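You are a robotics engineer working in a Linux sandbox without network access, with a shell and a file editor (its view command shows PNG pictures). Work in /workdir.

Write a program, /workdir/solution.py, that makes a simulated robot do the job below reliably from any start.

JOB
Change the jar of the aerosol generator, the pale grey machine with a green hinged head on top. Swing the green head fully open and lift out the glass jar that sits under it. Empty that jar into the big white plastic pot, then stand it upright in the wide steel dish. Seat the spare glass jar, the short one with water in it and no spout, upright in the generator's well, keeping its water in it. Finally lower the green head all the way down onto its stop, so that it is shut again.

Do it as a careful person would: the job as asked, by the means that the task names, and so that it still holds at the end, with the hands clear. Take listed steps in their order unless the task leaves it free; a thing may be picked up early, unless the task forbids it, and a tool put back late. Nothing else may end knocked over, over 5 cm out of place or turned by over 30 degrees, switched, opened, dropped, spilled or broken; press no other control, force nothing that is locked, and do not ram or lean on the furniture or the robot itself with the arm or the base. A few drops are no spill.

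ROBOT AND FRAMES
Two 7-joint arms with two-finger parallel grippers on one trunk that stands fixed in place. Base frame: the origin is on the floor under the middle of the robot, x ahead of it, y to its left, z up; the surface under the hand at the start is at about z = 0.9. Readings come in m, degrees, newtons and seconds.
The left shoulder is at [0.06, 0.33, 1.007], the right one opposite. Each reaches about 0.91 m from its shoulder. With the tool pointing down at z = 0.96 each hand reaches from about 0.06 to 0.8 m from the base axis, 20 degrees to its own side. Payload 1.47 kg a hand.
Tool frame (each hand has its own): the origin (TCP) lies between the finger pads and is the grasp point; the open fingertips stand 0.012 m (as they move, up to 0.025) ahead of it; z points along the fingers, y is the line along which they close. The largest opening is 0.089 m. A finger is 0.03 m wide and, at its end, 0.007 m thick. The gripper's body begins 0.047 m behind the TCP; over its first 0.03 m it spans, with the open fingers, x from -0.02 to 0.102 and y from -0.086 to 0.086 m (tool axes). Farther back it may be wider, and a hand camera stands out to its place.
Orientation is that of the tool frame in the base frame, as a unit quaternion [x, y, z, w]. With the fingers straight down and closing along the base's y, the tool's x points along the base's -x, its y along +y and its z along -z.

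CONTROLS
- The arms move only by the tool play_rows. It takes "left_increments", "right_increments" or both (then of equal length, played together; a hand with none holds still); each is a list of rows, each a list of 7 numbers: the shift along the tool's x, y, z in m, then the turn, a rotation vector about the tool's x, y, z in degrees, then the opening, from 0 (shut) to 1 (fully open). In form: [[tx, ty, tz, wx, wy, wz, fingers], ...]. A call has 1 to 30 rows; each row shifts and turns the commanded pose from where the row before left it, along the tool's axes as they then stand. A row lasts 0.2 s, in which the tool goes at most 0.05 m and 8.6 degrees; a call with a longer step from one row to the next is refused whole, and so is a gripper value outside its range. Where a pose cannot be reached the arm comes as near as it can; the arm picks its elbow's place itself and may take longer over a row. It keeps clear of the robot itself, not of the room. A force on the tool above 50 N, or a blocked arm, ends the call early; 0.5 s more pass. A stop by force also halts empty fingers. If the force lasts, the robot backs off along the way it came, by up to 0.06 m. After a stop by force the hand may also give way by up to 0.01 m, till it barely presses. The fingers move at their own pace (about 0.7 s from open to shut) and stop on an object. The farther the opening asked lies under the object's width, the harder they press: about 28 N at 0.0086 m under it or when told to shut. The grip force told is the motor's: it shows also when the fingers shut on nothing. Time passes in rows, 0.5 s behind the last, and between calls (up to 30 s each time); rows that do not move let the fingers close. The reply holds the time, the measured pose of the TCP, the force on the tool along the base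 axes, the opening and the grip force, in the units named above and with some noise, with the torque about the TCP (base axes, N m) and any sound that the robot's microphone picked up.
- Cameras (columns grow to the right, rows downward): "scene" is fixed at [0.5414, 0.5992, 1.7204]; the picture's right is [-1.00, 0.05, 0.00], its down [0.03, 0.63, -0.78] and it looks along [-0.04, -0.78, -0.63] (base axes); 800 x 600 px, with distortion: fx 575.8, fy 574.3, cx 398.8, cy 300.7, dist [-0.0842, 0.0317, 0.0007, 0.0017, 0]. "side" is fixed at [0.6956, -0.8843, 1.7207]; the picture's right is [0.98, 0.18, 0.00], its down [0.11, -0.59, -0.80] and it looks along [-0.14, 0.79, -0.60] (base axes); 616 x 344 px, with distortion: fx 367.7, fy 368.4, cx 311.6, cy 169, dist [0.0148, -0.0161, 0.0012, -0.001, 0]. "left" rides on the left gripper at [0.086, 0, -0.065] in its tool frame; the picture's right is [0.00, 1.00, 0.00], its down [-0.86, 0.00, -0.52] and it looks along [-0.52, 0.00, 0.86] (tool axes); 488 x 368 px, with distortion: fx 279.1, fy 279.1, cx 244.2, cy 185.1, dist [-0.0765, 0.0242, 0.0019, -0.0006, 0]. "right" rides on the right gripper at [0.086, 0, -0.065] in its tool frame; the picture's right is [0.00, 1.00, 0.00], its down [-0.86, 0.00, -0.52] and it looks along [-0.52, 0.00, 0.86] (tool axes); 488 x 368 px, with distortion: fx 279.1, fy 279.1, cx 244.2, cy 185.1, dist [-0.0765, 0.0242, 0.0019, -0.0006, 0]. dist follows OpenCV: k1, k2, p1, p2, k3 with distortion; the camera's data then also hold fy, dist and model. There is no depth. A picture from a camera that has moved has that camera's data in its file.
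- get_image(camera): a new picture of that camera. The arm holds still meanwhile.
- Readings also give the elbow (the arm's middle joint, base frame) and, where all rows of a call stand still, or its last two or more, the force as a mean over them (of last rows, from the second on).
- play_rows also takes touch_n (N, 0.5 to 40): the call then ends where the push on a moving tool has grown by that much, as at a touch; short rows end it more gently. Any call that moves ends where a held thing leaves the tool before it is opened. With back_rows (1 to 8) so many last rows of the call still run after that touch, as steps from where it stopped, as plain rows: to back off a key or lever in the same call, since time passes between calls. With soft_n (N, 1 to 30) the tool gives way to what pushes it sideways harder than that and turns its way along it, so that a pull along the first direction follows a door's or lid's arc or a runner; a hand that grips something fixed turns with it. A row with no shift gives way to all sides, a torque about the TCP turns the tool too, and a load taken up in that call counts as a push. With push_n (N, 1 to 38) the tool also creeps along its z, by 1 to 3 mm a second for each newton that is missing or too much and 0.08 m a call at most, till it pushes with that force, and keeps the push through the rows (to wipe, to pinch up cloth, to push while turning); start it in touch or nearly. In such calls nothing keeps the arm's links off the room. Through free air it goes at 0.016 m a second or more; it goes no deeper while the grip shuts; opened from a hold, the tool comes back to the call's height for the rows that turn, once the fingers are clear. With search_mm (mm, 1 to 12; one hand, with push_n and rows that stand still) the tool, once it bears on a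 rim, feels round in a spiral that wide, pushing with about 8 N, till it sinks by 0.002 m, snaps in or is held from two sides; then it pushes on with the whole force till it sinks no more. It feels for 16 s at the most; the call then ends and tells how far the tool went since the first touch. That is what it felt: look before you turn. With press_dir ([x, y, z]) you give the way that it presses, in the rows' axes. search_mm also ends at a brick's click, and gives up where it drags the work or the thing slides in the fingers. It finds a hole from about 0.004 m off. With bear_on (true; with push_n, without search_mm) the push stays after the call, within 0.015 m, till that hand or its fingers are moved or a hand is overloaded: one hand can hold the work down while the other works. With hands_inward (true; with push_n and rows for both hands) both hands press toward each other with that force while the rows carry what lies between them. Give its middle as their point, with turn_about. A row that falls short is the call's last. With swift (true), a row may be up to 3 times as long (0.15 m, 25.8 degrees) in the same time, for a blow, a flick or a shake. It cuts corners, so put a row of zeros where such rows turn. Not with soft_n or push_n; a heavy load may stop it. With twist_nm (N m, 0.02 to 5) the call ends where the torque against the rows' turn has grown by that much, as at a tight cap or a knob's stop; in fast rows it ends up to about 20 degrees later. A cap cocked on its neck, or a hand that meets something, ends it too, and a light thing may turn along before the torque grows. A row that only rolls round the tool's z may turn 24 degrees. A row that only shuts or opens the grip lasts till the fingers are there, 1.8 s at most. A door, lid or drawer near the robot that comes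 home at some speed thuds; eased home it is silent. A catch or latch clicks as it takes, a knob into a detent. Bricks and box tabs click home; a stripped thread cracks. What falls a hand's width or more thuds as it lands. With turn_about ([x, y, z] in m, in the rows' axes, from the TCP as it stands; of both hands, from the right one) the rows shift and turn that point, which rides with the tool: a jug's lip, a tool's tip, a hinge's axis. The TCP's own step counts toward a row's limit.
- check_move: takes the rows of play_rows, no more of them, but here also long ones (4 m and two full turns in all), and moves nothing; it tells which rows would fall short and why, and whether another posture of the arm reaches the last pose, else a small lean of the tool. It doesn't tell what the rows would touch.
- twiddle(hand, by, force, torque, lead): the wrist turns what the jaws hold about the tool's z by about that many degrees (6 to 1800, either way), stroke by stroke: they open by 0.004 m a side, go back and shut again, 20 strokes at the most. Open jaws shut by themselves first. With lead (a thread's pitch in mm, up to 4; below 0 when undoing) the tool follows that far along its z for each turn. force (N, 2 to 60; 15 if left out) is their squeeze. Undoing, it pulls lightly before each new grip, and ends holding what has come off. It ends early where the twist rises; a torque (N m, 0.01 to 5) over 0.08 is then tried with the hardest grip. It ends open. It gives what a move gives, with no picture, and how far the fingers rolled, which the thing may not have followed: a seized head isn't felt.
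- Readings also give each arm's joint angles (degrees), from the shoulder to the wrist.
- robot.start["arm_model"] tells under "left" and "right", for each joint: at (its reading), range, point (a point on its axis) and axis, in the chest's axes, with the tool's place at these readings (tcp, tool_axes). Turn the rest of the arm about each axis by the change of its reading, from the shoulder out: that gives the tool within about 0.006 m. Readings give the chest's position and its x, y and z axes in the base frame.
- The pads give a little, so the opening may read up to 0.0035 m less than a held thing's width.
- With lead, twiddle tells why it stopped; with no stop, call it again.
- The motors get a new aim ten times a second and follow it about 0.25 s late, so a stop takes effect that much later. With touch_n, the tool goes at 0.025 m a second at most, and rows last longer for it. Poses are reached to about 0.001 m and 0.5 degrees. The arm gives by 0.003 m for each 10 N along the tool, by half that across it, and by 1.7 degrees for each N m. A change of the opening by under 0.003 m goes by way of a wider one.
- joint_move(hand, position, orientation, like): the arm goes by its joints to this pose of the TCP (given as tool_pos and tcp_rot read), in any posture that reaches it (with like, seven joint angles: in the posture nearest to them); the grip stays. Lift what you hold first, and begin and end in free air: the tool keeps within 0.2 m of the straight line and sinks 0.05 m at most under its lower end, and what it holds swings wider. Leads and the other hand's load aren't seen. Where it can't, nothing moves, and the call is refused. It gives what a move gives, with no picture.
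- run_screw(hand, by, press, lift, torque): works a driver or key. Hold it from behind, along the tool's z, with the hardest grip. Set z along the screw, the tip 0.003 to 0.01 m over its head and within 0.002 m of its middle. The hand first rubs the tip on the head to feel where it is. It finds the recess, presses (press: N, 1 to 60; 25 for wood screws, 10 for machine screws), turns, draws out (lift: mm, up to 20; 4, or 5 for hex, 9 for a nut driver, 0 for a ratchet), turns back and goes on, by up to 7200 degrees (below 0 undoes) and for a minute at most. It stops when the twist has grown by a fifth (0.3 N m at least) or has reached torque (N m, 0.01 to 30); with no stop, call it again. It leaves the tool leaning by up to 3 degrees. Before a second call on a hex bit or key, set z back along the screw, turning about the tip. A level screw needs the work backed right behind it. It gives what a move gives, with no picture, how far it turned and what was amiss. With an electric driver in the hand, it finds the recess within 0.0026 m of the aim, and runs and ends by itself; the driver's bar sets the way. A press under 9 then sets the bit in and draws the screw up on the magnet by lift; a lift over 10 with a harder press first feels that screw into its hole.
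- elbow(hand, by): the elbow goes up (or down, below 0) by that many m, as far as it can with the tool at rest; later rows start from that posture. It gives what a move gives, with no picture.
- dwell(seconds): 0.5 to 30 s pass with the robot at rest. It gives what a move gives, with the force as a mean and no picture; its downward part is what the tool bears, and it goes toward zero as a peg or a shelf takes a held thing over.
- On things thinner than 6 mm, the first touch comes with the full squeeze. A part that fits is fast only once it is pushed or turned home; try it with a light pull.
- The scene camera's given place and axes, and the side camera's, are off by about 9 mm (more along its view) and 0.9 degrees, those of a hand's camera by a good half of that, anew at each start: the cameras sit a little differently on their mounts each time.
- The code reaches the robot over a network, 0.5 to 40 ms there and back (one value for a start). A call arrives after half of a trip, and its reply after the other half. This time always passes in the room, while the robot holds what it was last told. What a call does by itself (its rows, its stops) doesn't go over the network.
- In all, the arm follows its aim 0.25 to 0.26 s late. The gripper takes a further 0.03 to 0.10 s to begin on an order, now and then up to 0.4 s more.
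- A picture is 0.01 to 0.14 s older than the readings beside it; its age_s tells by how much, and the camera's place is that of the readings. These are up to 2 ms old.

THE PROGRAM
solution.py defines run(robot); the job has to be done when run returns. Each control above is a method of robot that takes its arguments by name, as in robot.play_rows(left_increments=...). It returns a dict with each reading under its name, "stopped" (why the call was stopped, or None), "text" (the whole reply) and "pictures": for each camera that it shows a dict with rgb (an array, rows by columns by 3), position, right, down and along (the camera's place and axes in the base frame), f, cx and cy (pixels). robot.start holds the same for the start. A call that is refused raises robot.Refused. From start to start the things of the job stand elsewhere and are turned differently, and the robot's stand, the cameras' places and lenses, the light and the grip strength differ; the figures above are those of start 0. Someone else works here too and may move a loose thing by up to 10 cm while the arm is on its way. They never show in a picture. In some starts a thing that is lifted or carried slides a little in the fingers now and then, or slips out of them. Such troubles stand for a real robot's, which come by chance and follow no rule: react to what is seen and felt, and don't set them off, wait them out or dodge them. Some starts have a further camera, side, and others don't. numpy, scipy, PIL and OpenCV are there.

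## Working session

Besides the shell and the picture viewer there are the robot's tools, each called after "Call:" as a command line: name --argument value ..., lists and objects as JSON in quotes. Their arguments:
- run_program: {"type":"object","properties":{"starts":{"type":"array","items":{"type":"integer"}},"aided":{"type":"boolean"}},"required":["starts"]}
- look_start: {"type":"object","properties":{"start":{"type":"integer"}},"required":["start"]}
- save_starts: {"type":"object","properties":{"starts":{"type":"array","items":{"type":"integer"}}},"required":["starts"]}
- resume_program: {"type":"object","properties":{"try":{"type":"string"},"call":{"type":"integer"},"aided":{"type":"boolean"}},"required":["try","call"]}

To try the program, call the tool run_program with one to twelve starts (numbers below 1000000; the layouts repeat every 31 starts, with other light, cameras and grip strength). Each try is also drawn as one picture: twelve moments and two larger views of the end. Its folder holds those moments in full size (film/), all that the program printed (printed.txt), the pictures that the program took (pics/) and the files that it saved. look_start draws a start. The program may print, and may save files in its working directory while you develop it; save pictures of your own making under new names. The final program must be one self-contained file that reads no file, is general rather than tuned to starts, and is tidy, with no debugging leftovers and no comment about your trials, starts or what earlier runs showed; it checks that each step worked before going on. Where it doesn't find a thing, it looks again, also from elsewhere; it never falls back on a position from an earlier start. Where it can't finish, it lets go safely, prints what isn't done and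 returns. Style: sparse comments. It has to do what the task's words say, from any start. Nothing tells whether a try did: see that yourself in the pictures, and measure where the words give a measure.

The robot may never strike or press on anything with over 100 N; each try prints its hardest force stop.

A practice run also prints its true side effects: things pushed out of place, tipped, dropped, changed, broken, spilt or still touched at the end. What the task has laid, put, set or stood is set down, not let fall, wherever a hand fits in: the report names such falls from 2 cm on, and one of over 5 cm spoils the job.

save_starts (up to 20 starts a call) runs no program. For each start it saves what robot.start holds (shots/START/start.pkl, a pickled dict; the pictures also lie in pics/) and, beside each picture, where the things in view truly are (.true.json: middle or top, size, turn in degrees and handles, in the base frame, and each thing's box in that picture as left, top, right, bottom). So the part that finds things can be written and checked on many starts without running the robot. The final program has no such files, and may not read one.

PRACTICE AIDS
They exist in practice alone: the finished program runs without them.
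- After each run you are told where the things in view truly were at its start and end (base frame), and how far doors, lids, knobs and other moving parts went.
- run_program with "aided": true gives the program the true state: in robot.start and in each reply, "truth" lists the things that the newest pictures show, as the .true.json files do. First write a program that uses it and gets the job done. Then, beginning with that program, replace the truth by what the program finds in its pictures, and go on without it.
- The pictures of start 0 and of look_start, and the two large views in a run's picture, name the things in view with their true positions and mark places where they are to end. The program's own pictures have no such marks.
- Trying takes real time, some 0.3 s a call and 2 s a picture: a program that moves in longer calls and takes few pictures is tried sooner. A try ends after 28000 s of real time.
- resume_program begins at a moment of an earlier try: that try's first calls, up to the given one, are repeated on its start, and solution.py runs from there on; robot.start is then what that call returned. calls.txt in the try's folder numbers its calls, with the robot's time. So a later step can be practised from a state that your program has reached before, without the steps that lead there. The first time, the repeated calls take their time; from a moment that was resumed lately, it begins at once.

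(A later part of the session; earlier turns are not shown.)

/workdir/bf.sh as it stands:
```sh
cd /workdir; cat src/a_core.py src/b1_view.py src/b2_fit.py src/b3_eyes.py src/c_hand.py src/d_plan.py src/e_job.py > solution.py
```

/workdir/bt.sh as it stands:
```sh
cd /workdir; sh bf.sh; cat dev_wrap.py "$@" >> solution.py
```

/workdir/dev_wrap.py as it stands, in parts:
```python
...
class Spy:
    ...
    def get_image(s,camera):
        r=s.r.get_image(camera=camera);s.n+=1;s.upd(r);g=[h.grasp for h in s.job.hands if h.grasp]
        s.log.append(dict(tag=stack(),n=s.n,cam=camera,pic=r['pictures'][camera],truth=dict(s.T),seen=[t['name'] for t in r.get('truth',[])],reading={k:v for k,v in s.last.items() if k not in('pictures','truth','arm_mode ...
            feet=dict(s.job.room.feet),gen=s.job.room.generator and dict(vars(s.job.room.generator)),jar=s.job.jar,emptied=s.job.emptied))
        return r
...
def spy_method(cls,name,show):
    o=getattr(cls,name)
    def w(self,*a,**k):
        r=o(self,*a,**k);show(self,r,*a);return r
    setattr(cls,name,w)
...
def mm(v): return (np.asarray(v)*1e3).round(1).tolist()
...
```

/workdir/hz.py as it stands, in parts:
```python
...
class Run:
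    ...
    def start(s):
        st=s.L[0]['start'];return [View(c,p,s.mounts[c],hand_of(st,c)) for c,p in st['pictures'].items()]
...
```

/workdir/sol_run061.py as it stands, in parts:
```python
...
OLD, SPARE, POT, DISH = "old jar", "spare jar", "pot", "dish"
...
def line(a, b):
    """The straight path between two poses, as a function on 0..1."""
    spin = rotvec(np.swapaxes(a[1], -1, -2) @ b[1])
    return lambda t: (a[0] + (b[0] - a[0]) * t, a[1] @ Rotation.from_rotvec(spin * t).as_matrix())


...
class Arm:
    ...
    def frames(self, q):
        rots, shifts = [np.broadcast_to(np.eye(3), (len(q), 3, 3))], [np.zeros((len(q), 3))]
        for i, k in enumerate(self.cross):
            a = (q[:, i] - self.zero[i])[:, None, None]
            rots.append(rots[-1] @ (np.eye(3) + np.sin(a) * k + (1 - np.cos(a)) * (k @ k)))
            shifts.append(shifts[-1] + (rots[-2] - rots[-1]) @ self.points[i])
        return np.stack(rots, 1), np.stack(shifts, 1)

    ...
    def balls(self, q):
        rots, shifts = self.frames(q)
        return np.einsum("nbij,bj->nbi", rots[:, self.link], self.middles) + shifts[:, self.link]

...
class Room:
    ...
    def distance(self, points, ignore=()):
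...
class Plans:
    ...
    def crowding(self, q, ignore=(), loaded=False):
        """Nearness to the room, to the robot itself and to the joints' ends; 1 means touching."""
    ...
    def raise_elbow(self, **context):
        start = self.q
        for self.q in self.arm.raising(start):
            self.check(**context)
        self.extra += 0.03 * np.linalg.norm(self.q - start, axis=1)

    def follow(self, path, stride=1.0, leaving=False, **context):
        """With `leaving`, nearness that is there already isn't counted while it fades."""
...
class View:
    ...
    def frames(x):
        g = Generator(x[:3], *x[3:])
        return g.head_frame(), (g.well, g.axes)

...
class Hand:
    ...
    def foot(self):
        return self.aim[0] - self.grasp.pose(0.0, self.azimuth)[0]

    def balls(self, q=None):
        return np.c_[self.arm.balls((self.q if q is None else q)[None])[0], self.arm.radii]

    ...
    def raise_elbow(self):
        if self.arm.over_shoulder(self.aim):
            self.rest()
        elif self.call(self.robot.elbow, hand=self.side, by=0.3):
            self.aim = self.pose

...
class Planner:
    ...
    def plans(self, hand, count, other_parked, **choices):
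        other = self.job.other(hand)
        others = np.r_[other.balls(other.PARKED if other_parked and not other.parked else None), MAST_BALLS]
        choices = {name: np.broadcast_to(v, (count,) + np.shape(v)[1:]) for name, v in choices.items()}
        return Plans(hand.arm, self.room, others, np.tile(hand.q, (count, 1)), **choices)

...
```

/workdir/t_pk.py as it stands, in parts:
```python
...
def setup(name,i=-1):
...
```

```bash
cd /workdir && export OMP_NUM_THREADS=1 OPENBLAS_NUM_THREADS=1; (timeout 400 python t_l8b.py 046_start256 1 > view/a.txt 2>&1 &); timeout 400 python t_l8b.py 035_start225 2 > view/b.txt 2>&1; sleep 8; cat view/a.txt; echo; cat view/b.txt
```

```text
left  14.0 [0.4  1.59 0.   0.  ] ex8.3 pit28 pic2 pou-68 asi60 dow-175 6.8s
right   4.9 [0.66 0.96 0.7  0.09] ex0.3 pit32 pic5 pou-119 asi-1 dow43 6.4s
      re   4.9 [0.67 0.94 0.72 0.14] ex0.3 pit32 pic5 pou-118 asi5 dow44 [ -9.   1.  37. 116. -67.  21.  78.]
      re   4.6 [0.71 0.73 0.78 0.23] ex0.3 pit32 pic5 pou-114 asi-2 dow46 [ -9.   1.  37. 116. -67.  21.  78.]
left  16.2 [0.49 1.86 0.   0.  ] ex8.3 pit32 pic0 pou-66 asi60 dow-141 6.6s
right   4.8 [0.72 0.91 0.62 0.  ] ex0.3 pit32 pic1 pou-108 asi3 dow42 6.3s
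      re  13.2 [0.65 1.1  0.65 0.03] ex8.2 pit32 pic1 pou-126 asi-3 dow41 [  4.   2.  27. 114. -69.  28.  83.]
      re   4.5 [0.64 0.98 0.6  0.  ] ex0.2 pit32 pic1 pou-110 asi-9 dow40 [  4.   2.  27. 114. -69.  28.  83.]
left  11.3 [0.   1.21 0.   0.06] ex8.3 pit30 pic-6 pou-84 asi69 dow-168 6.5s
right   3.9 [0.81 0.36 0.5  0.44] ex0.3 pit30 pic-13 pou-107 asi2 dow55 6.4s
      re   3.7 [0.59 0.94 0.22 0.52] ex0.2 pit30 pic-13 pou-118 asi0 dow44 [  4.  11.  40. 104. -75.  54.  96.]
      re   5.1 [0.68 0.99 0.73 0.06] ex0.2 pit30 pic-13 pou-119 asi-4 dow42 [  4.  11.  40. 104. -75.  54.  96.]
left  14.1 [0.5  1.55 0.   0.  ] ex8.3 pit31 pic-8 pou-70 asi61 dow-142 6.3s
right   4.8 [0.7  0.93 0.65 0.  ] ex0.3 pit31 pic-13 pou-111 asi-4 dow41 6.0s
      re  13.1 [0.67 1.05 0.66 0.  ] ex8.2 pit31 pic-13 pou-123 asi-7 dow41 [  5.  12.  40. 102. -74.  55.  95.]
      re   5.0 [0.68 0.86 0.8  0.38] ex0.2 pit31 pic-13 pou-115 asi7 dow45 [  5.  12.  40. 102. -74.  55.  95.]
left   1.9 [0.29 0.8  0.   0.  ] ex0.3 pit31 pic-12 pou-94 asi74 dow-141 6.0s
      re  11.2 [0.17 1.19 0.   0.  ] ex8.3 pit31 pic-12 pou-79 asi73 dow-165 [-17.  11.  55. 108. -77.  26.  81.]
      re  20.4 [0.1  2.46 0.   0.  ] ex8.3 pit31 pic-12 pou-104 asi-73 dow-179 [-17.  11.  55. 108. -77.  26.  81.]
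right   4.8 [0.71 0.87 0.71 0.03] ex0.3 pit31 pic2 pou-114 asi-3 dow44 5.8s
      re   4.8 [0.67 0.94 0.71 0.08] ex0.2 pit31 pic2 pou-120 asi-10 dow42 [  6.   1.  25. 114. -70.  26.  84.]
      re   5.4 [0.66 0.93 0.82 0.62] ex0.2 pit31 pic2 pou-118 asi14 dow45 [  6.   1.  25. 114. -70.  26.  84.]

left   2.3 [0.02 0.98 0.   0.02] ex0.3 pit30 pic8 pou-80 asi72 dow-144 6.7s
      re  11.1 [0.04 1.15 0.25 0.05] ex8.3 pit30 pic8 pou-82 asi72 dow-154 [ 17.  19.  34.  94. -77.  57.  95.]
      re  11.2 [0.  1.2 0.  0. ] ex8.3 pit30 pic8 pou-79 asi69 dow-139 [ 17.  19.  34.  94. -77.  57.  95.]
right   5.2 [0.74 0.84 0.82 0.1 ] ex0.3 pit30 pic-13 pou-112 asi9 dow47 6.4s
      re   5.0 [0.63 0.98 0.77 0.19] ex0.2 pit30 pic-13 pou-116 asi-1 dow42 [  4.  11.  40. 104. -76.  54.  97.]
      re   5.2 [0.65 0.98 0.81 0.28] ex0.2 pit30 pic-13 pou-116 asi15 dow44 [  4.  11.  40. 104. -76.  54.  97.]
left   2.3 [0. 1. 0. 0.] ex0.3 pit31 pic-6 pou-79 asi71 dow-172 6.5s
      re  12.1 [0.19 1.3  0.36 0.26] ex8.3 pit31 pic-6 pou-86 asi74 dow-103 [-11.  14.  54. 105. -78.  37.  85.]
      re   3.1 [0.48 0.98 0.   0.  ] ex0.2 pit31 pic-6 pou-93 asi74 dow-145 [-11.  14.  54. 105. -78.  37.  85.]
right   4.4 [0.74 0.66 0.73 0.  ] ex0.3 pit31 pic6 pou-104 asi-5 dow45 6.1s
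      re   4.9 [0.7  0.83 0.8  0.18] ex0.2 pit31 pic6 pou-117 asi4 dow46 [  5.   0.  22. 116. -70.  19.  81.]
      re   4.4 [0.74 0.66 0.75 0.  ] ex0.2 pit31 pic6 pou-105 asi-2 dow46 [  5.   0.  22. 116. -70.  19.  81.]
left   2.2 [0.   0.94 0.2  0.05] ex0.3 pit29 pic-11 pou-81 asi68 dow-151 6.4s
      re  11.1 [0.   1.17 0.   0.04] ex8.3 pit29 pic-11 pou-80 asi69 dow-175 [-16.  11.  54. 109. -83.  28.  88.]
      re  11.5 [0.   1.27 0.   0.  ] ex8.3 pit29 pic-11 pou-78 asi68 dow-166 [-16.  11.  54. 109. -83.  28.  88.]
right  13.2 [0.63 1.06 0.72 0.13] ex8.3 pit31 pic-10 pou-116 asi12 dow42 6.1s
left   2.7 [0.4  0.9  0.2  0.01] ex0.3 pit32 pic-6 pou-82 asi67 dow-197 6.0s
      re  14.3 [0.7  1.42 0.02 0.  ] ex8.3 pit32 pic-6 pou-76 asi63 dow-133 [-12.  14.  55. 104. -77.  38.  84.]
      re  11.0 [0.02 1.14 0.21 0.  ] ex8.3 pit32 pic-6 pou-80 asi70 dow-198 [-12.  14.  55. 104. -77.  38.  84.]
right   4.5 [0.62 0.8  0.75 0.52] ex0.3 pit32 pic-13 pou-116 asi-7 dow44 5.8s
      re   4.7 [0.7  0.77 0.78 0.24] ex0.2 pit32 pic-13 pou-112 asi14 dow46 [ 10.  10.  33. 103. -71.  52.  93.]
      re   5.3 [0.66 0.92 0.82 0.6 ] ex0.2 pit32 pic-13 pou-115 asi31 dow46 [ 10.  10.  33. 103. -71.  52.  93.]
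left  12.9 [0.49 1.34 0.   0.  ] ex8.3 pit31 pic19 pou-73 asi68 dow-184 6.1s
right   4.5 [0.63 0.93 0.66 0.07] ex0.3 pit32 pic-13 pou-116 asi-10 dow41 6.0s
      re  13.1 [0.68 1.07 0.61 0.  ] ex8.2 pit32 pic-13 pou-125 asi-5 dow41 [ -3.  13.  48. 102. -74.  56.  94.]
      re   4.3 [0.68 0.84 0.62 0.  ] ex0.2 pit32 pic-13 pou-105 asi-1 dow41 [ -3.  13.  48. 102. -74.  56.  94.]
```

```bash
cd /workdir && cat > dev_pot.py <<'E'

_upd=Spy.upd
def upd(s,r):
    for t in r.get('truth',[]):
        o=s.T.get(t['name'])
        if o and t['name'] in('waste water pot','steel parts dish') and (t['yaw']!=o['yaw'] or t['centre']!=o['centre']): print('  ~',t['name'],s.n,s.last['time_s'],o['centre'],o['yaw'],t['centre'],t['yaw'],t['tilt'])
    _upd(s,r)
Spy.upd=upd
spy_method(Job,'pour',lambda j,r,h,pot,az,aside:print('  pour',j.robot.n,h.side,round(az),round(aside),mm(pot-j.robot.foot(POT)),{k:round(float(v),4) for k,v in vars(h.grasp).items()}))
E
sh bt.sh dev_pot.py; awk '{printf "%s:%s:%s ", $1,$2,substr($4,1,4)}' runs/061_start1060/calls.txt | cut -c780-3000
```

```text
.9:play 62:141.3:elbo 63:141.3:get_ 64:143.3:play 65:143.3:get_ 66:145.4:play 67:146.2:play 68:148.7:play 69:150.2:play 70:154.7:play 71:159.8:play 72:161.1:play 73:162.0:play 74:163.5:play 75:164.2:play 76:165.2:play 77:168.8:play 78:169.8:dwel 79:170.5:play 80:172.2:play 81:174.0:play 82:174.0:get_ 83:182.5:play 84:183.6:elbo 85:185.5:play 86:186.3:elbo 87:190.8:play 88:194.8:get_ 89:195.8:play 90:195.8:get_ 91:198.4:play 92:199.7:play 93:199.7:get_ 94:201.8:play 95:201.8:get_ 96:205.0:play 97:205.0:get_ 98:213.6:play 99:214.4:elbo 100:214.4:get_ 101:214.8:get_ 102:214.9:get_ 103:216.7:play 104:216.7:get_ 105:217.1:get_ 106:217.1:get_ 107:219.9:play 108:226.5:play 109:227.6:play 110:231.1:dwel 111:236.2:play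 112:236.9:play 113:236.9:get_ 114:237.2:get_ 115:242.6:play 116:243.4:elbo 117:243.4:get_ 118:243.8:get_ 119:243.8:get_ 120:245.8:play 121:247.7:play 122:247.7:get_ 123:248.1:get_ 124:248.1:get_ 125:249.1:play 126:252.1:play 127:253.1:dwel 128:254.4:play 129:256.3:play 130:256.3:get_ 131:258.1:play 132:267.1:play 133:268.4:elbo 134:272.0:play 135:273.0:dwel 136:279.0:play 137:280.8:elbo 138:282.7:play 139:283.5:elbo 140:288.0:play 141:289.1:get_ 142:290.1:play 143:290.1:get_ 144:292.7:play 145:294.2:play 146:294.2:get_ 147:296.3:play 148:296.3:get_ 149:299.4:play 150:299.4:get_ 151:305.6:play 152:306.7:elbo 153:306.7:get_ 154:307.0:get_ 155:309.2:play 156:309.2:get_ 157:310.5:play 158:313.6:play 159:314.6:dwel 160:315.9:play 161:317.8:play 162:317.8:get_ 163:319.6:play 164:322.2:play 165:323.0:elbo 166:324.7:play 167:325.5:elbo 168:325.6:get_ 169:327.4:play 170:327.4:get_ 171:329.0:play 172:329.7:play 173:332.2:play 174:333.7:play 175:338.2:play 176:344.7:play 177:347.8:play 178:350.0:play 179:350.9:play 180:352.4:play 181:353.3:play 182:355.2:play 183:356.2:play 184:360.0:play 185:361.0:dwel 186:361.8:play 187:363.5:play 188:365.2:play 189:365.2:get_ 190:369.5:play 191:371.4:elbo 192:373.4:play 193:374.8:elbo 194:380.1:play 195:381.0:elbo 196:383.9:play 197:385.1:elbo 
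```

Call:
run_program --starts '[1060]' --aided true

```text
start 1060: the program ran to its end; ended at 366 s after 197 calls; force stops 0; side effects: none; picture: runs/062_start1060/film.png
truly, at the start (base frame, m): generator head middle [0.724, -0.24, 1.091], turned to -0.0 degrees (shut 0.0, open 100.0); generator jar middle [0.705, -0.24, 1.039], turned -90.0 degrees; waste water pot middle [0.313, -0.592, 0.965], turned 169.0 degrees; steel parts dish middle [0.292, -0.285, 0.921], turned -72.0 degrees; spare jar middle [0.304, 0.023, 0.939], turned 88.0 degrees; well of the generator top [0.705, -0.24, 1.0], turned -90.0 degrees; weighing dish middle [0.48, 0.265, 0.912], turned -90.0 degrees; stirring spoon middle [0.54, 0.41, 0.907], turned -83.0 degrees; salt pot middle [0.52, 0.16, 0.93], turned -90.0 degrees; lab oven heat dial middle [0.509, 0.575, 0.972], turned to 0.0 degrees (shut 0.0, open 270.0); lab balance tare button middle [0.661, 0.28, 0.961], slid to -0.0 (shut 0.0, open 0.002); beaker middle [0.5, 0.05, 0.947], turned -90.0 degrees; cleaner spray trigger middle [0.713, 0.13, 1.125], turned to -0.0 degrees (shut 0.0, open 20.0); lab oven door middle [0.527, 0.731, 1.255], turned to 0.0 degrees (shut 0.0, open 110.0)
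truly, at the end (base frame, m): generator head middle [0.724, -0.24, 1.091], turned to -0.0 degrees (shut 0.0, open 100.0); generator jar middle [0.293, -0.285, 0.953], turned -153.0 degrees; waste water pot middle [0.314, -0.592, 0.965], turned 170.0 degrees; steel parts dish middle [0.292, -0.285, 0.921], turned -72.0 degrees; spare jar middle [0.705, -0.24, 1.039], turned -13.0 degrees; well of the generator top [0.705, -0.24, 1.0], turned -90.0 degrees; lab oven door middle [0.527, 0.731, 1.255], turned to 0.0 degrees (shut 0.0, open 110.0)
truly, parts that move: generator head turns from 0 (shut) to 100 (open) degrees: -0 at the start, -0 to 100 on the way, -0 at the end; lab oven heat dial turns from 0 (shut) to 270 (open) degrees: 0 at the start, 0 to 0 on the way, 0 at the end; lab balance tare button slides from 0 (shut) to 2 (open) mm: -0 at the start, -0 to -0 on the way, -0 at the end; cleaner spray trigger turns from 0 (shut) to 20 (open) degrees: -0 at the start, -0 to -0 on the way, -0 at the end; lab oven door turns from 0 (shut) to 110 (open) degrees: 0 at the start, 0 to 0 on the way, 0 at the end; generator switch turns from -12 (shut) to 12 (open) degrees: -12 at the start, -12 to -12 on the way, -12 at the end; fan speed dial turns from -120 (shut) to 120 (open) degrees: -120 at the start, -120 to -120 on the way, -120 at the end; fan switch turns from -12 (shut) to 12 (open) degrees: -12 at the start, -12 to -12 on the way, -12 at the end
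.8034, -0.2399, 1.2441] op 0.0357  ['hardest press of base, trunk or arm so far: 46 N', 'stops so far: 1']
 * 175 swing_head.move t 319.4 r [0.6211, -0.2399, 1.1251] op 0.0357  ['hardest press of base, trunk or arm so far: 46 N', 'stops so far: 1']
 * 176 swing_head.move t 325.9 r [0.6197, -0.24, 1.1076] op 0.0357  ['hardest press of base, trunk or arm so far: 46 N', 'stops so far: 1']
 * 177 swing_head.move t 329.0 r [0.6195, -0.24, 1.1015] op 0.0357  ['hardest press of base, trunk or arm so far: 46 N', 'stops so far: 1']
 * 178 swing_head.set_fingers t 331.1 r [0.6195, -0.24, 1.1015] op 0.0496  ['hardest press of base, trunk or arm so far: 46 N', 'stops so far: 1']
 * 179 swing_head.move t 332.0 r [0.5824, -0.2393, 1.1098] op 0.0496  ['hardest press of base, trunk or arm so far: 46 N', 'stops so far: 1']
 * 187 swing_head.set_fingers t 343.9 r [0.6303, -0.2404, 1.1446] op 0.0881  ['hardest press of base, trunk or arm so far: 46 N', 'stops so far: 1']
 * 188 swing_head.move t 345.6 r [0.5649, -0.2397, 1.1666] op 0.0881  ['hardest press of base, trunk or arm so far: 46 N', 'stops so far: 1']
  UNWIND 189 2.8 [0.0, 0.0, 0.0, 0.0] 
 * 190 stand_down.park_both.park.travel.move t 349.9 r [0.6117, -0.1573, 1.2415] op 0.0881  ['hardest press of base, trunk or arm so far: 46 N', 'stops so far: 1']
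 * 191 stand_down.park_both.park.travel.raise_elbow t 351.7 r [0.6118, -0.1575, 1.2414] op 0.0881  ['hardest press of base, trunk or arm so far: 46 N', 'stops so far: 1']
 * 192 stand_down.park_both.park.travel.move t 353.8 r [0.6855, -0.1501, 1.3231] op 0.0881  ['hardest press of base, trunk or arm so far: 46 N', 'stops so far: 1']
 * 193 stand_down.park_both.park.travel.raise_elbow t 354.9 r [0.6856, -0.1504, 1.3229] op 0.0881  ['hardest press of base, trunk or arm so far: 46 N', 'stops so far: 1']
 * 194 stand_down.park_both.park.travel.move t 358.5 r [0.4544, -0.364, 1.309] op 0.0881  ['hardest press of base, trunk or arm so far: 46 N', 'stops so far: 1']
 * 195 stand_down.park_both.park.travel.raise_elbow t 359.8 r [0.4546, -0.364, 1.3086] op 0.0881  ['hardest press of base, trunk or arm so far: 46 N', 'stops so far: 1']
 * 196 stand_down.park_both.park.travel.move t 364.7 r [0.1536, -0.5949, 1.2939] op 0.0881  ['hardest press of base, trunk or arm so far: 46 N', 'stops so far: 1']
 * 197 stand_down.park_both.park.travel.raise_elbow t 365.7 r [0.1537, -0.5945, 1.2936] op 0.0881  ['hardest press of base, trunk or arm so far: 46 N', 'stops so far: 1']
cpu 61 pics 46
```

```bash
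cd /workdir && sh bf.sh; head -30 runs/062_start1060/printed.txt | cut -c1-260; echo; grep -l "hardest press" runs/*/printed.txt
```

```text
  pour 111 right -130 42 [0.2, -0.2, 0.0] {'pitch': 33.7908, 'ahead': -0.0037, 'height': 0.0461, 'level': 0.0206, 'rim': 0.079}
  ~ waste water pot 134 253.7 [0.313, -0.592, 0.965] 169.0 [0.314, -0.592, 0.965] 170.0 0
 * 134 handle.take.reach.travel.move t 253.7 r [0.3409, -0.0534, 1.0992] op 0.0888 stopped in row 13 (right hand): the arm was blocked (forearm on something o ['the right forearm leant on something, up to 48 N', 'hardest press of base, trunk or arm so far: 46 
 * 135 handle.take.reach.travel.move.rest t 254.7 r [0.3409, -0.0534, 1.0993] op 0.0888  ['hardest press of base, trunk or arm so far: 46 N', 'stops so far: 1']
 * 136 handle.take.reach.travel.move t 260.6 r [0.3486, -0.0475, 1.2527] op 0.0888  ['hardest press of base, trunk or arm so far: 46 N', 'stops so far: 1']
 * 137 handle.take.reach.travel.raise_elbow t 262.2 r [0.3482, -0.0476, 1.252] op 0.0888  ['hardest press of base, trunk or arm so far: 46 N', 'stops so far: 1']
 * 138 handle.take.reach.travel.move t 264.2 r [0.3596, -0.0462, 1.0979] op 0.0888  ['hardest press of base, trunk or arm so far: 46 N', 'stops so far: 1']
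 * 139 handle.take.reach.travel.raise_elbow t 265.0 r [0.3594, -0.046, 1.0983] op 0.0888  ['hardest press of base, trunk or arm so far: 46 N', 'stops so far: 1']
 * 140 handle.take.reach.travel.move t 269.5 r [0.3605, -0.047, 0.9969] op 0.0888  ['hardest press of base, trunk or arm so far: 46 N', 'stops so far: 1']
 * 142 handle.take.close_in.move t 271.5 r [0.33, -0.0119, 0.9726] op 0.0888  ['hardest press of base, trunk or arm so far: 46 N', 'stops so far: 1']
 * 144 handle.take.close_in.move t 274.1 r [0.3055, 0.0199, 0.9463] op 0.0888  ['hardest press of base, trunk or arm so far: 46 N', 'stops so far: 1']
 * 145 handle.take.close_in.set_fingers t 275.6 r [0.3054, 0.02, 0.9464] op 0.0678  ['hardest press of base, trunk or arm so far: 46 N', 'stops so far: 1']
 * 147 handle.lift.move t 277.6 r [0.3051, 0.0214, 1.0015] op 0.0678  ['hardest press of base, trunk or arm so far: 46 N', 'stops so far: 1']
 * 149 handle.lift.move t 280.7 r [0.3063, 0.0203, 1.1206] op 0.0678  ['hardest press of base, trunk or arm so far: 46 N', 'stops so far: 1']
 * 151 handle.seat.bring_over_well.move t 286.6 r [0.5853, -0.2695, 1.122] op 0.0678  ['hardest press of base, trunk or arm so far: 46 N', 'stops so far: 1']
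 * 152 handle.seat.bring_over_well.raise_elbow t 287.6 r [0.585, -0.2698, 1.1218] op 0.0678  ['hardest press of base, trunk or arm so far: 46 N', 'stops so far: 1']
 * 155 handle.seat.bring_over_well.move t 290.1 r [0.7026, -0.2431, 1.1013] op 0.0678  ['hardest press of base, trunk or arm so far: 46 N', 'stops so far: 1']
 * 157 handle.seat.lower.move t 291.4 r [0.7023, -0.2413, 1.0728] op 0.0678  ['hardest press of base, trunk or arm so far: 46 N', 'stops so far: 1']
 * 158 handle.seat.lower.move t 294.4 r [0.7027, -0.2423, 1.0467] op 0.0678 TOUCH ['hardest press of base, trunk or arm so far: 46 N', 'stops so far: 1']
 * 159 handle.seat.lower.move.rest t 295.4 r [0.7027, -0.2423, 1.0467] op 0.0678  ['hardest press of base, trunk or arm so far: 46 N', 'stops so far: 1']
 * 160 handle.seat.let_go.set_fingers t 296.7 r [0.7027, -0.2423, 1.0467] op 0.0887  ['hardest press of base, trunk or arm so far: 46 N', 'stops so far: 1']
 * 161 handle.seat.let_go.move t 298.6 r [0.6274, -0.2823, 1.1008] op 0.0887  ['hardest press of base, trunk or arm so far: 46 N', 'stops so far: 1']
 * 163 handle.withdraw.move t 300.4 r [0.6281, -0.2815, 1.1603] op 0.0887  ['hardest press of base, trunk or arm so far: 46 N', 'stops so far: 1']
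 * 164 swing_head.reach.travel.move t 303.1 r [0.6502, -0.2585, 1.1977] op 0.0887  ['hardest press of base, trunk or arm so far: 46 N', 'stops so far: 1']
 * 165 swing_head.reach.travel.raise_elbow t 303.9 r [0.65, -0.2586, 1.1976] op 0.0887  ['hardest press of base, trunk or arm so far: 46 N', 'stops so far: 1']
 * 166 swing_head.reach.travel.move t 305.6 r [0.6739, -0.2408, 1.2354] op 0.0887  ['hardest press of base, trunk or arm so far: 46 N', 'stops so far: 1']
 * 167 swing_head.reach.travel.raise_elbow t 306.4 r [0.6737, -0.2402, 1.2362] op 0.0887  ['hardest press of base, trunk or arm so far: 46 N', 'stops so far: 1']
 * 169 swing_head.pinch.move t 308.4 r [0.7526, -0.2397, 1.2414] op 0.0887  ['hardest press of base, trunk or arm so far: 46 N', 'stops so far: 1']
 * 171 swing_head.pinch.set_fingers t 310.0 r [0.7525, -0.2397, 1.2414] op 0.0561  ['hardest press of base, trunk or arm so far: 46 N', 'stops so far: 1']
 * 172 swing_head.pinch.move t 310.8 r [0.7772, -0.2416, 1.244] op 0.0561  ['hardest press of base, trunk or arm so far: 46 N', 'stops so far: 1']

runs/062_start1060/printed.txt
```

```bash
cd /workdir && cat > blk.py <<'E'
"""dwell calls that are not the usual ones (2 presses, 2 set-downs, the pour); python blk.py 061"""
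import sys,glob
for pre in sys.argv[1:]:
  for d in sorted(glob.glob(f'runs/{pre}_*')):
    C=[l.split() for l in open(d+'/calls.txt')];k=[c[3][:4] for c in C]
    odd=[(C[i][0],''.join(x[0] for x in k[max(i-3,0):i+3])) for i in range(len(k)) if k[i]=='dwel' and ('elbo' in k[max(i-2,0):i+3] or 'get_'==k[min(i+1,len(k)-1)])]
    print(d.split('/')[1],len(C),k.count('dwel'),odd)
E
python blk.py 030 038 041 048 049 051 053 061; cat > solution.py <<'E'
def run(robot):
    s=robot.start
    for k in('stopped','right_tool_pos','right_tcp_rot','right_joint angles','right_elbow'): print(k,s[k])
E
```

```text
030_start1000 196 5 []
030_start1001 188 5 []
030_start1002 208 6 []
030_start1003 188 5 []
030_start1004 188 5 []
030_start1005 273 3 []
030_start1006 196 5 []
030_start1007 196 5 []
038_start1008 189 5 []
038_start1009 277 6 []
038_start1010 197 5 []
038_start1011 193 5 []
038_start1012 193 5 []
038_start1013 193 5 []
038_start1014 200 5 []
038_start1015 197 5 []
041_start1016 193 5 []
041_start1017 197 5 []
041_start1018 243 5 []
041_start1019 201 5 []
041_start1020 189 5 []
041_start1021 235 3 []
041_start1022 189 5 []
041_start1023 189 5 []
048_start1024 194 5 []
048_start1025 189 5 []
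048_start1027 193 5 []
048_start1028 193 4 []
048_start1029 189 5 []
048_start1030 190 5 []
048_start1031 193 5 []
048_start1032 189 5 []
049_start1033 189 5 []
049_start1034 190 5 []
049_start1035 303 8 []
049_start1036 193 5 []
049_start1037 196 4 []
049_start1038 197 5 []
049_start1039 189 5 []
049_start1052 194 5 []
051_start1040 190 5 []
051_start1041 189 5 []
051_start1042 193 5 []
051_start1043 197 5 []
051_start1044 194 5 []
051_start1045 189 5 []
051_start1046 237 6 []
053_start1047 193 5 []
053_start1048 202 5 []
053_start1049 194 5 []
053_start1050 189 5 []
053_start1051 189 5 []
053_start1053 194 5 []
053_start1054 15 0 []
053_start1077 205 5 []
061_start1055 193 6 [('14', 'pepdgp')]
061_start1056 189 9 [('6', 'pepdpe'), ('32', 'egpdpe'), ('36', 'pepdpd'), ('38', 'pdpdgp')]
061_start1058 189 7 [('14', 'pepdgp'), ('56', 'egpdpe')]
061_start1059 189 9 [('6', 'pepdpe'), ('32', 'egpdpe'), ('36', 'pepdpd'), ('38', 'pdpdgp')]
061_start1060 197 10 [('2', 'pdpe'), ('53', 'pdpdgp'), ('56', 'dgpdpe'), ('135', 'pepdpe')]
061_start1061 189 9 [('6', 'pepdpe'), ('24', 'pepdgp'), ('27', 'dgpdpe'), ('32', 'egpdpe')]
061_start1062 267 9 [('14', 'pepdgp'), ('56', 'egpdpe'), ('111', 'pdpdgp')]
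061_start1085 189 7 [('14', 'pdpdgp')]
```

Call:
resume_program --try "062_start1060" --call 131 --aided true

```text
start 1060: the program ran to its end; ended at 240 s after 0 calls; force stops 0; side effects: none; picture: runs/063_start1060/film.png
truly, at the start (base frame, m): generator head middle [0.724, -0.24, 1.091], turned to -0.0 degrees (shut 0.0, open 100.0); generator jar middle [0.705, -0.24, 1.039], turned -90.0 degrees; waste water pot middle [0.313, -0.592, 0.965], turned 169.0 degrees; steel parts dish middle [0.292, -0.285, 0.921], turned -72.0 degrees; spare jar middle [0.304, 0.023, 0.939], turned 88.0 degrees; well of the generator top [0.705, -0.24, 1.0], turned -90.0 degrees; weighing dish middle [0.48, 0.265, 0.912], turned -90.0 degrees; stirring spoon middle [0.54, 0.41, 0.907], turned -83.0 degrees; salt pot middle [0.52, 0.16, 0.93], turned -90.0 degrees; lab oven heat dial middle [0.509, 0.575, 0.972], turned to 0.0 degrees (shut 0.0, open 270.0); lab balance tare button middle [0.661, 0.28, 0.961], slid to -0.0 (shut 0.0, open 0.002); beaker middle [0.5, 0.05, 0.947], turned -90.0 degrees; cleaner spray trigger middle [0.713, 0.13, 1.125], turned to -0.0 degrees (shut 0.0, open 20.0); lab oven door middle [0.527, 0.731, 1.255], turned to 0.0 degrees (shut 0.0, open 110.0)
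truly, at the end (base frame, m): generator head middle [0.807, -0.24, 1.159], turned to 100.0 degrees (shut 0.0, open 100.0); generator jar middle [0.293, -0.285, 0.953], turned -153.0 degrees; waste water pot middle [0.313, -0.592, 0.965], turned 169.0 degrees; steel parts dish middle [0.292, -0.285, 0.921], turned -72.0 degrees; spare jar middle [0.304, 0.023, 0.939], turned 88.0 degrees; well of the generator top [0.705, -0.24, 1.0], turned -90.0 degrees; ink pad middle [0.515, -0.21, 0.908], turned -90.0 degrees; test record card middle [0.48, -0.38, 0.901], turned -90.0 degrees; beaker middle [0.5, 0.05, 0.947], turned -90.0 degrees; generator switch middle [0.614, -0.304, 0.951], turned to -12.0 degrees (shut -12.0, open 12.0); rubber stamp middle [0.58, -0.39, 0.939], turned -90.0 degrees; lab oven door middle [0.527, 0.731, 1.255], turned to 0.0 degrees (shut 0.0, open 110.0); memory card middle [0.48, -0.53, 0.902], turned -78.0 degrees; flask of salt water middle [0.64, 0.04, 0.972], turned -90.0 degrees; top drawer middle [0.427, -0.5, 0.777], slid to 0.0 (shut 0.0, open 0.475); salt pot middle [0.52, 0.16, 0.93], turned -90.0 degrees
truly, parts that move: generator head turns from 0 (shut) to 100 (open) degrees: -0 at the start, -0 to 100 on the way, 100 at the end; lab oven heat dial turns from 0 (shut) to 270 (open) degrees: 0 at the start, 0 to 0 on the way, 0 at the end; lab balance tare button slides from 0 (shut) to 2 (open) mm: -0 at the start, -0 to -0 on the way, -0 at the end; cleaner spray trigger turns from 0 (shut) to 20 (open) degrees: -0 at the start, -0 to -0 on the way, -0 at the end; lab oven door turns from 0 (shut) to 110 (open) degrees: 0 at the start, 0 to 0 on the way, 0 at the end; generator switch turns from -12 (shut) to 12 (open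) degrees: -12 at the start, -12 to -12 on the way, -12 at the end; fan speed dial turns from -120 (shut) to 120 (open) degrees: -120 at the start, -120 to -120 on the way, -120 at the end; fan switch turns from -12 (shut) to 12 (open) degrees: -12 at the start, -12 to -12 on the way, -12 at the end
stopped None
right_tool_pos [0.2977, -0.1979, 1.0754]
right_tcp_rot [-0.607, 0.639, -0.325, -0.342]
right_joint angles [-85.0, 8.4, 143.6, 115.5, -31.2, 122.0, 150.1]
right_elbow [0.0917, -0.3308, 1.3032]
```

Call:
resume_program --try "062_start1060" --call 132 --aided true

```text
start 1060: the program ran to its end; ended at 248 s after 0 calls; force stops 0; side effects: none; picture: runs/064_start1060/film.png
truly, at the start (base frame, m): generator head middle [0.724, -0.24, 1.091], turned to -0.0 degrees (shut 0.0, open 100.0); generator jar middle [0.705, -0.24, 1.039], turned -90.0 degrees; waste water pot middle [0.313, -0.592, 0.965], turned 169.0 degrees; steel parts dish middle [0.292, -0.285, 0.921], turned -72.0 degrees; spare jar middle [0.304, 0.023, 0.939], turned 88.0 degrees; well of the generator top [0.705, -0.24, 1.0], turned -90.0 degrees; weighing dish middle [0.48, 0.265, 0.912], turned -90.0 degrees; stirring spoon middle [0.54, 0.41, 0.907], turned -83.0 degrees; salt pot middle [0.52, 0.16, 0.93], turned -90.0 degrees; lab oven heat dial middle [0.509, 0.575, 0.972], turned to 0.0 degrees (shut 0.0, open 270.0); lab balance tare button middle [0.661, 0.28, 0.961], slid to -0.0 (shut 0.0, open 0.002); beaker middle [0.5, 0.05, 0.947], turned -90.0 degrees; cleaner spray trigger middle [0.713, 0.13, 1.125], turned to -0.0 degrees (shut 0.0, open 20.0); lab oven door middle [0.527, 0.731, 1.255], turned to 0.0 degrees (shut 0.0, open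 110.0)
truly, at the end (base frame, m): generator head middle [0.807, -0.24, 1.159], turned to 100.0 degrees (shut 0.0, open 100.0); generator jar middle [0.293, -0.285, 0.953], turned -153.0 degrees; waste water pot middle [0.313, -0.592, 0.965], turned 169.0 degrees; steel parts dish middle [0.292, -0.285, 0.921], turned -72.0 degrees; spare jar middle [0.304, 0.023, 0.939], turned 88.0 degrees; well of the generator top [0.705, -0.24, 1.0], turned -90.0 degrees; beaker middle [0.5, 0.05, 0.947], turned -90.0 degrees; lab oven door middle [0.527, 0.731, 1.255], turned to 0.0 degrees (shut 0.0, open 110.0); salt pot middle [0.52, 0.16, 0.93], turned -90.0 degrees; ink pad middle [0.515, -0.21, 0.908], turned -90.0 degrees; flask of salt water middle [0.64, 0.04, 0.972], turned -90.0 degrees
truly, parts that move: generator head turns from 0 (shut) to 100 (open) degrees: -0 at the start, -0 to 100 on the way, 100 at the end; lab oven heat dial turns from 0 (shut) to 270 (open) degrees: 0 at the start, 0 to 0 on the way, 0 at the end; lab balance tare button slides from 0 (shut) to 2 (open) mm: -0 at the start, -0 to -0 on the way, -0 at the end; cleaner spray trigger turns from 0 (shut) to 20 (open) degrees: -0 at the start, -0 to -0 on the way, -0 at the end; lab oven door turns from 0 (shut) to 110 (open) degrees: 0 at the start, 0 to 0 on the way, 0 at the end; generator switch turns from -12 (shut) to 12 (open) degrees: -12 at the start, -12 to -12 on the way, -12 at the end; top drawer slides from 0 (shut) to 475 (open) mm: 0 at the start, 0 to 0 on the way, 0 at the end
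stopped None
right_tool_pos [0.2925, -0.0133, 1.2133]
right_tcp_rot [0.841, 0.538, 0.048, -0.013]
right_joint angles [-46.8, 32.2, 130.7, 91.2, -28.4, 104.4, 13.7]
right_elbow [0.1767, -0.3978, 1.2732]
```

Call:
resume_program --try "062_start1060" --call 133 --aided true

```text
start 1060: the program ran to its end; ended at 250 s after 0 calls; force stops 0; side effects: none; picture: runs/065_start1060/film.png
truly, at the start (base frame, m): generator head middle [0.724, -0.24, 1.091], turned to -0.0 degrees (shut 0.0, open 100.0); generator jar middle [0.705, -0.24, 1.039], turned -90.0 degrees; waste water pot middle [0.313, -0.592, 0.965], turned 169.0 degrees; steel parts dish middle [0.292, -0.285, 0.921], turned -72.0 degrees; spare jar middle [0.304, 0.023, 0.939], turned 88.0 degrees; well of the generator top [0.705, -0.24, 1.0], turned -90.0 degrees; weighing dish middle [0.48, 0.265, 0.912], turned -90.0 degrees; stirring spoon middle [0.54, 0.41, 0.907], turned -83.0 degrees; salt pot middle [0.52, 0.16, 0.93], turned -90.0 degrees; lab oven heat dial middle [0.509, 0.575, 0.972], turned to 0.0 degrees (shut 0.0, open 270.0); lab balance tare button middle [0.661, 0.28, 0.961], slid to -0.0 (shut 0.0, open 0.002); beaker middle [0.5, 0.05, 0.947], turned -90.0 degrees; cleaner spray trigger middle [0.713, 0.13, 1.125], turned to -0.0 degrees (shut 0.0, open 20.0); lab oven door middle [0.527, 0.731, 1.255], turned to 0.0 degrees (shut 0.0, open 110.0)
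truly, at the end (base frame, m): generator head middle [0.807, -0.24, 1.159], turned to 100.0 degrees (shut 0.0, open 100.0); generator jar middle [0.293, -0.285, 0.953], turned -153.0 degrees; waste water pot middle [0.313, -0.592, 0.965], turned 169.0 degrees; steel parts dish middle [0.292, -0.285, 0.921], turned -72.0 degrees; spare jar middle [0.304, 0.023, 0.939], turned 88.0 degrees; well of the generator top [0.705, -0.24, 1.0], turned -90.0 degrees; beaker middle [0.5, 0.05, 0.947], turned -90.0 degrees; lab oven door middle [0.527, 0.731, 1.255], turned to 0.0 degrees (shut 0.0, open 110.0); salt pot middle [0.52, 0.16, 0.93], turned -90.0 degrees; ink pad middle [0.515, -0.21, 0.908], turned -90.0 degrees; flask of salt water middle [0.64, 0.04, 0.972], turned -90.0 degrees
truly, parts that move: generator head turns from 0 (shut) to 100 (open) degrees: -0 at the start, -0 to 100 on the way, 100 at the end; lab oven heat dial turns from 0 (shut) to 270 (open) degrees: 0 at the start, 0 to 0 on the way, 0 at the end; lab balance tare button slides from 0 (shut) to 2 (open) mm: -0 at the start, -0 to -0 on the way, -0 at the end; cleaner spray trigger turns from 0 (shut) to 20 (open) degrees: -0 at the start, -0 to -0 on the way, -0 at the end; lab oven door turns from 0 (shut) to 110 (open) degrees: 0 at the start, 0 to 0 on the way, 0 at the end; generator switch turns from -12 (shut) to 12 (open) degrees: -12 at the start, -12 to -12 on the way, -12 at the end; top drawer slides from 0 (shut) to 475 (open) mm: 0 at the start, 0 to 0 on the way, 0 at the end
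stopped None
right_tool_pos [0.2925, -0.0134, 1.2129]
right_tcp_rot [0.842, 0.538, 0.048, -0.013]
right_joint angles [-85.8, 18.2, 150.1, 92.7, -10.8, 97.6, -1.9]
right_elbow [0.0907, -0.3788, 1.3002]
```

Call:
resume_program --try "062_start1060" --call 134 --aided true

```text
start 1060: the program ran to its end; ended at 254 s after 0 calls; force stops 0; side effects: none; picture: runs/066_start1060/film.png
truly, at the start (base frame, m): generator head middle [0.724, -0.24, 1.091], turned to -0.0 degrees (shut 0.0, open 100.0); generator jar middle [0.705, -0.24, 1.039], turned -90.0 degrees; waste water pot middle [0.313, -0.592, 0.965], turned 169.0 degrees; steel parts dish middle [0.292, -0.285, 0.921], turned -72.0 degrees; spare jar middle [0.304, 0.023, 0.939], turned 88.0 degrees; well of the generator top [0.705, -0.24, 1.0], turned -90.0 degrees; weighing dish middle [0.48, 0.265, 0.912], turned -90.0 degrees; stirring spoon middle [0.54, 0.41, 0.907], turned -83.0 degrees; salt pot middle [0.52, 0.16, 0.93], turned -90.0 degrees; lab oven heat dial middle [0.509, 0.575, 0.972], turned to 0.0 degrees (shut 0.0, open 270.0); lab balance tare button middle [0.661, 0.28, 0.961], slid to -0.0 (shut 0.0, open 0.002); beaker middle [0.5, 0.05, 0.947], turned -90.0 degrees; cleaner spray trigger middle [0.713, 0.13, 1.125], turned to -0.0 degrees (shut 0.0, open 20.0); lab oven door middle [0.527, 0.731, 1.255], turned to 0.0 degrees (shut 0.0, open 110.0)
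truly, at the end (base frame, m): generator head middle [0.807, -0.24, 1.159], turned to 100.0 degrees (shut 0.0, open 100.0); generator jar middle [0.293, -0.285, 0.953], turned -153.0 degrees; waste water pot middle [0.314, -0.592, 0.965], turned 170.0 degrees; steel parts dish middle [0.292, -0.285, 0.921], turned -72.0 degrees; spare jar middle [0.304, 0.023, 0.939], turned 88.0 degrees; well of the generator top [0.705, -0.24, 1.0], turned -90.0 degrees; beaker middle [0.5, 0.05, 0.947], turned -90.0 degrees; ink pad middle [0.515, -0.21, 0.908], turned -90.0 degrees; salt pot middle [0.52, 0.16, 0.93], turned -90.0 degrees; flask of salt water middle [0.64, 0.04, 0.972], turned -90.0 degrees; weighing dish middle [0.48, 0.265, 0.912], turned -90.0 degrees; lab oven door middle [0.527, 0.731, 1.255], turned to 0.0 degrees (shut 0.0, open 110.0); generator switch middle [0.614, -0.304, 0.951], turned to -12.0 degrees (shut -12.0, open 12.0); test record card middle [0.48, -0.38, 0.901], turned -90.0 degrees; cleaner spray trigger middle [0.713, 0.13, 1.125], turned to -0.0 degrees (shut 0.0, open 20.0); rubber stamp middle [0.58, -0.39, 0.939], turned -90.0 degrees
truly, parts that move: generator head turns from 0 (shut) to 100 (open) degrees: -0 at the start, -0 to 100 on the way, 100 at the end; lab oven heat dial turns from 0 (shut) to 270 (open) degrees: 0 at the start, 0 to 0 on the way, 0 at the end; lab balance tare button slides from 0 (shut) to 2 (open) mm: -0 at the start, -0 to -0 on the way, -0 at the end; cleaner spray trigger turns from 0 (shut) to 20 (open) degrees: -0 at the start, -0 to -0 on the way, -0 at the end; lab oven door turns from 0 (shut) to 110 (open) degrees: 0 at the start, 0 to 0 on the way, 0 at the end; generator switch turns from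 -12 (shut) to 12 (open) degrees: -12 at the start, -12 to -12 on the way, -12 at the end; top drawer slides from 0 (shut) to 475 (open) mm: 0 at the start, 0 to 0 on the way, 0 at the end
stopped stopped in row 13 (right hand): the arm was blocked (forearm on something outside); the commanded pose is now the measured one
right_tool_pos [0.3407, -0.0533, 1.0992]
right_tcp_rot [0.473, 0.742, 0.251, -0.404]
right_joint angles [-74.1, 67.0, 117.6, 132.5, -6.4, 59.7, -62.5]
right_elbow [0.1767, -0.5698, 1.1442]
```

```bash
cd /workdir && sh bf.sh; cat > t_1060.py <<'E'
from t_pk import *
import t_pk
class Eyes:
    def __init__(s,j): pass
t_pk.Eyes=Eyes
R=Run('062_start1060');i=[k for k,e in enumerate(R.L) if e.get('n')==130][0];del R
j,h=setup('062_start1060',i);print(h.side,j.room.feet)
def P(p,q): return np.array(p),Rotation.from_quat(q).as_matrix()
S={131:(P([0.2977,-0.1979,1.0754],[-0.607,0.639,-0.325,-0.342]),[-85.0,8.4,143.6,115.5,-31.2,122.0,150.1]),
132:(P([0.2925,-0.0133,1.2133],[0.841,0.538,0.048,-0.013]),[-46.8,32.2,130.7,91.2,-28.4,104.4,13.7]),
133:(P([0.2925,-0.0134,1.2129],[0.842,0.538,0.048,-0.013]),[-85.8,18.2,150.1,92.7,-10.8,97.6,-1.9]),
134:(P([0.3407,-0.0533,1.0992],[0.473,0.742,0.251,-0.404]),[-74.1,67.0,117.6,132.5,-6.4,59.7,-62.5])}
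def at(q):
    j.reading['right_joint angles']=q;return j.planner.plans(h,1,False)
def show(t,p):
    b=h.arm.balls(p.q)[0];g=j.room.distance(b)-h.arm.radii;g[h.arm.link<2]=9;k=g.argmin();rots,shifts=h.arm.frames(p.q)
    print(t,np.degrees(p.q[0]).round(),p.crowding(p.q)[0].round(2),'gap %.0f mm link %d'%(g[k]*1e3,h.arm.link[k]),b[k].round(3),'elbow',(rots[0,3]@h.arm.points[3]+shifts[0,3]).round(3))
for k,(pose,q) in S.items(): show('real %d'%k,at(q))
p=at(S[131][1]);p.follow(line(S[131][0],S[132][0]),1.8);show('model via',p);p.raise_elbow();show('model raised',p);p.follow(line(S[132][0],S[134][0]),1.8);show('model 134',p)
p=at(S[133][1]);p.follow(line(S[133][0],S[134][0]),1.8);show('from real 133',p)
p=at(S[133][1]);p.follow(line(S[133][0],S[134][0]),.5);show('from real 133 fine',p)
p=at(S[132][1]);p.raise_elbow();show('raise from real 132',p)
E
python t_1060.py
```

```text
right {'old jar': array([ 0.293 , -0.2847,  0.914 ]), 'pot': array([ 0.3132, -0.5922,  0.9   ]), 'dish': array([ 0.2923, -0.2855,  0.9   ]), 'spare jar': array([0.3047, 0.0227, 0.9   ])}
real 131 [-85.   8. 144. 115. -31. 122. 150.] [0. 0. 0.] gap 51 mm link 2 [ 0.12  -0.325  1.007] elbow [ 0.091 -0.328  1.303]
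real 132 [-47.  32. 131.  91. -28. 104.  14.] [0. 0. 0.] gap 55 mm link 2 [ 0.104 -0.289  1.007] elbow [ 0.176 -0.396  1.273]
real 133 [-86.  18. 150.  93. -11.  98.  -2.] [0. 0. 0.] gap 51 mm link 2 [ 0.12  -0.326  1.007] elbow [ 0.09  -0.376  1.3  ]
real 134 [-74.  67. 118. 132.  -6.  60. -63.] [0.41 0.   0.  ] gap 27 mm link 4 [ 0.209 -0.58   1.095] elbow [ 0.176 -0.568  1.144]
model via [-43.  35. 130.  91. -31. 106.  16.] [0. 0. 0.] gap 56 mm link 2 [ 0.101 -0.286  1.007] elbow [ 0.19  -0.395  1.267]
model raised [-95.  17. 157.  93.  -8.  97.  -4.] [0.  0.  0.3] gap 51 mm link 2 [ 0.12  -0.335  1.007] elbow [ 0.077 -0.371  1.301]
model 134 [-78.  59. 118. 133.   3.  60. -70.] [0. 0. 0.] gap 51 mm link 2 [ 0.119 -0.318  1.007] elbow [ 0.153 -0.556  1.178]
from real 133 [-73.  68. 118. 132.  -8.  60. -61.] [0.57 0.   0.  ] gap 19 mm link 4 [ 0.213 -0.58   1.089] elbow [ 0.18  -0.569  1.138]
from real 133 fine [-73.  69. 117. 132.  -9.  60. -61.] [0.63 0.   0.  ] gap 17 mm link 4 [ 0.214 -0.58   1.087] elbow [ 0.182 -0.569  1.136]
raise from real 132 [-89.  18. 152.  93. -10.  97.  -3.] [0.  0.  0.1] gap 51 mm link 2 [ 0.12  -0.329  1.007] elbow [ 0.085 -0.375  1.3  ]
```

```bash
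cd /workdir && ls runs/066_start1060/film; cat > solution.py <<'E'
import pickle
def run(robot):
    out={c:robot.get_image(camera=c) for c in('scene','side')}
    pickle.dump({c:dict(pic=r['pictures'][c]) for c,r in out.items()},open('p.pkl','wb'))
    print(robot.start['text'])
E
```

```text
00_238s.png
01_238s.png
02_238s.png
03_254s.png
04_254s.png
05_254s.png
06_254s.png
07_254s.png
08_254s.png
09_254s.png
10_254s.png
11_254s.png
```

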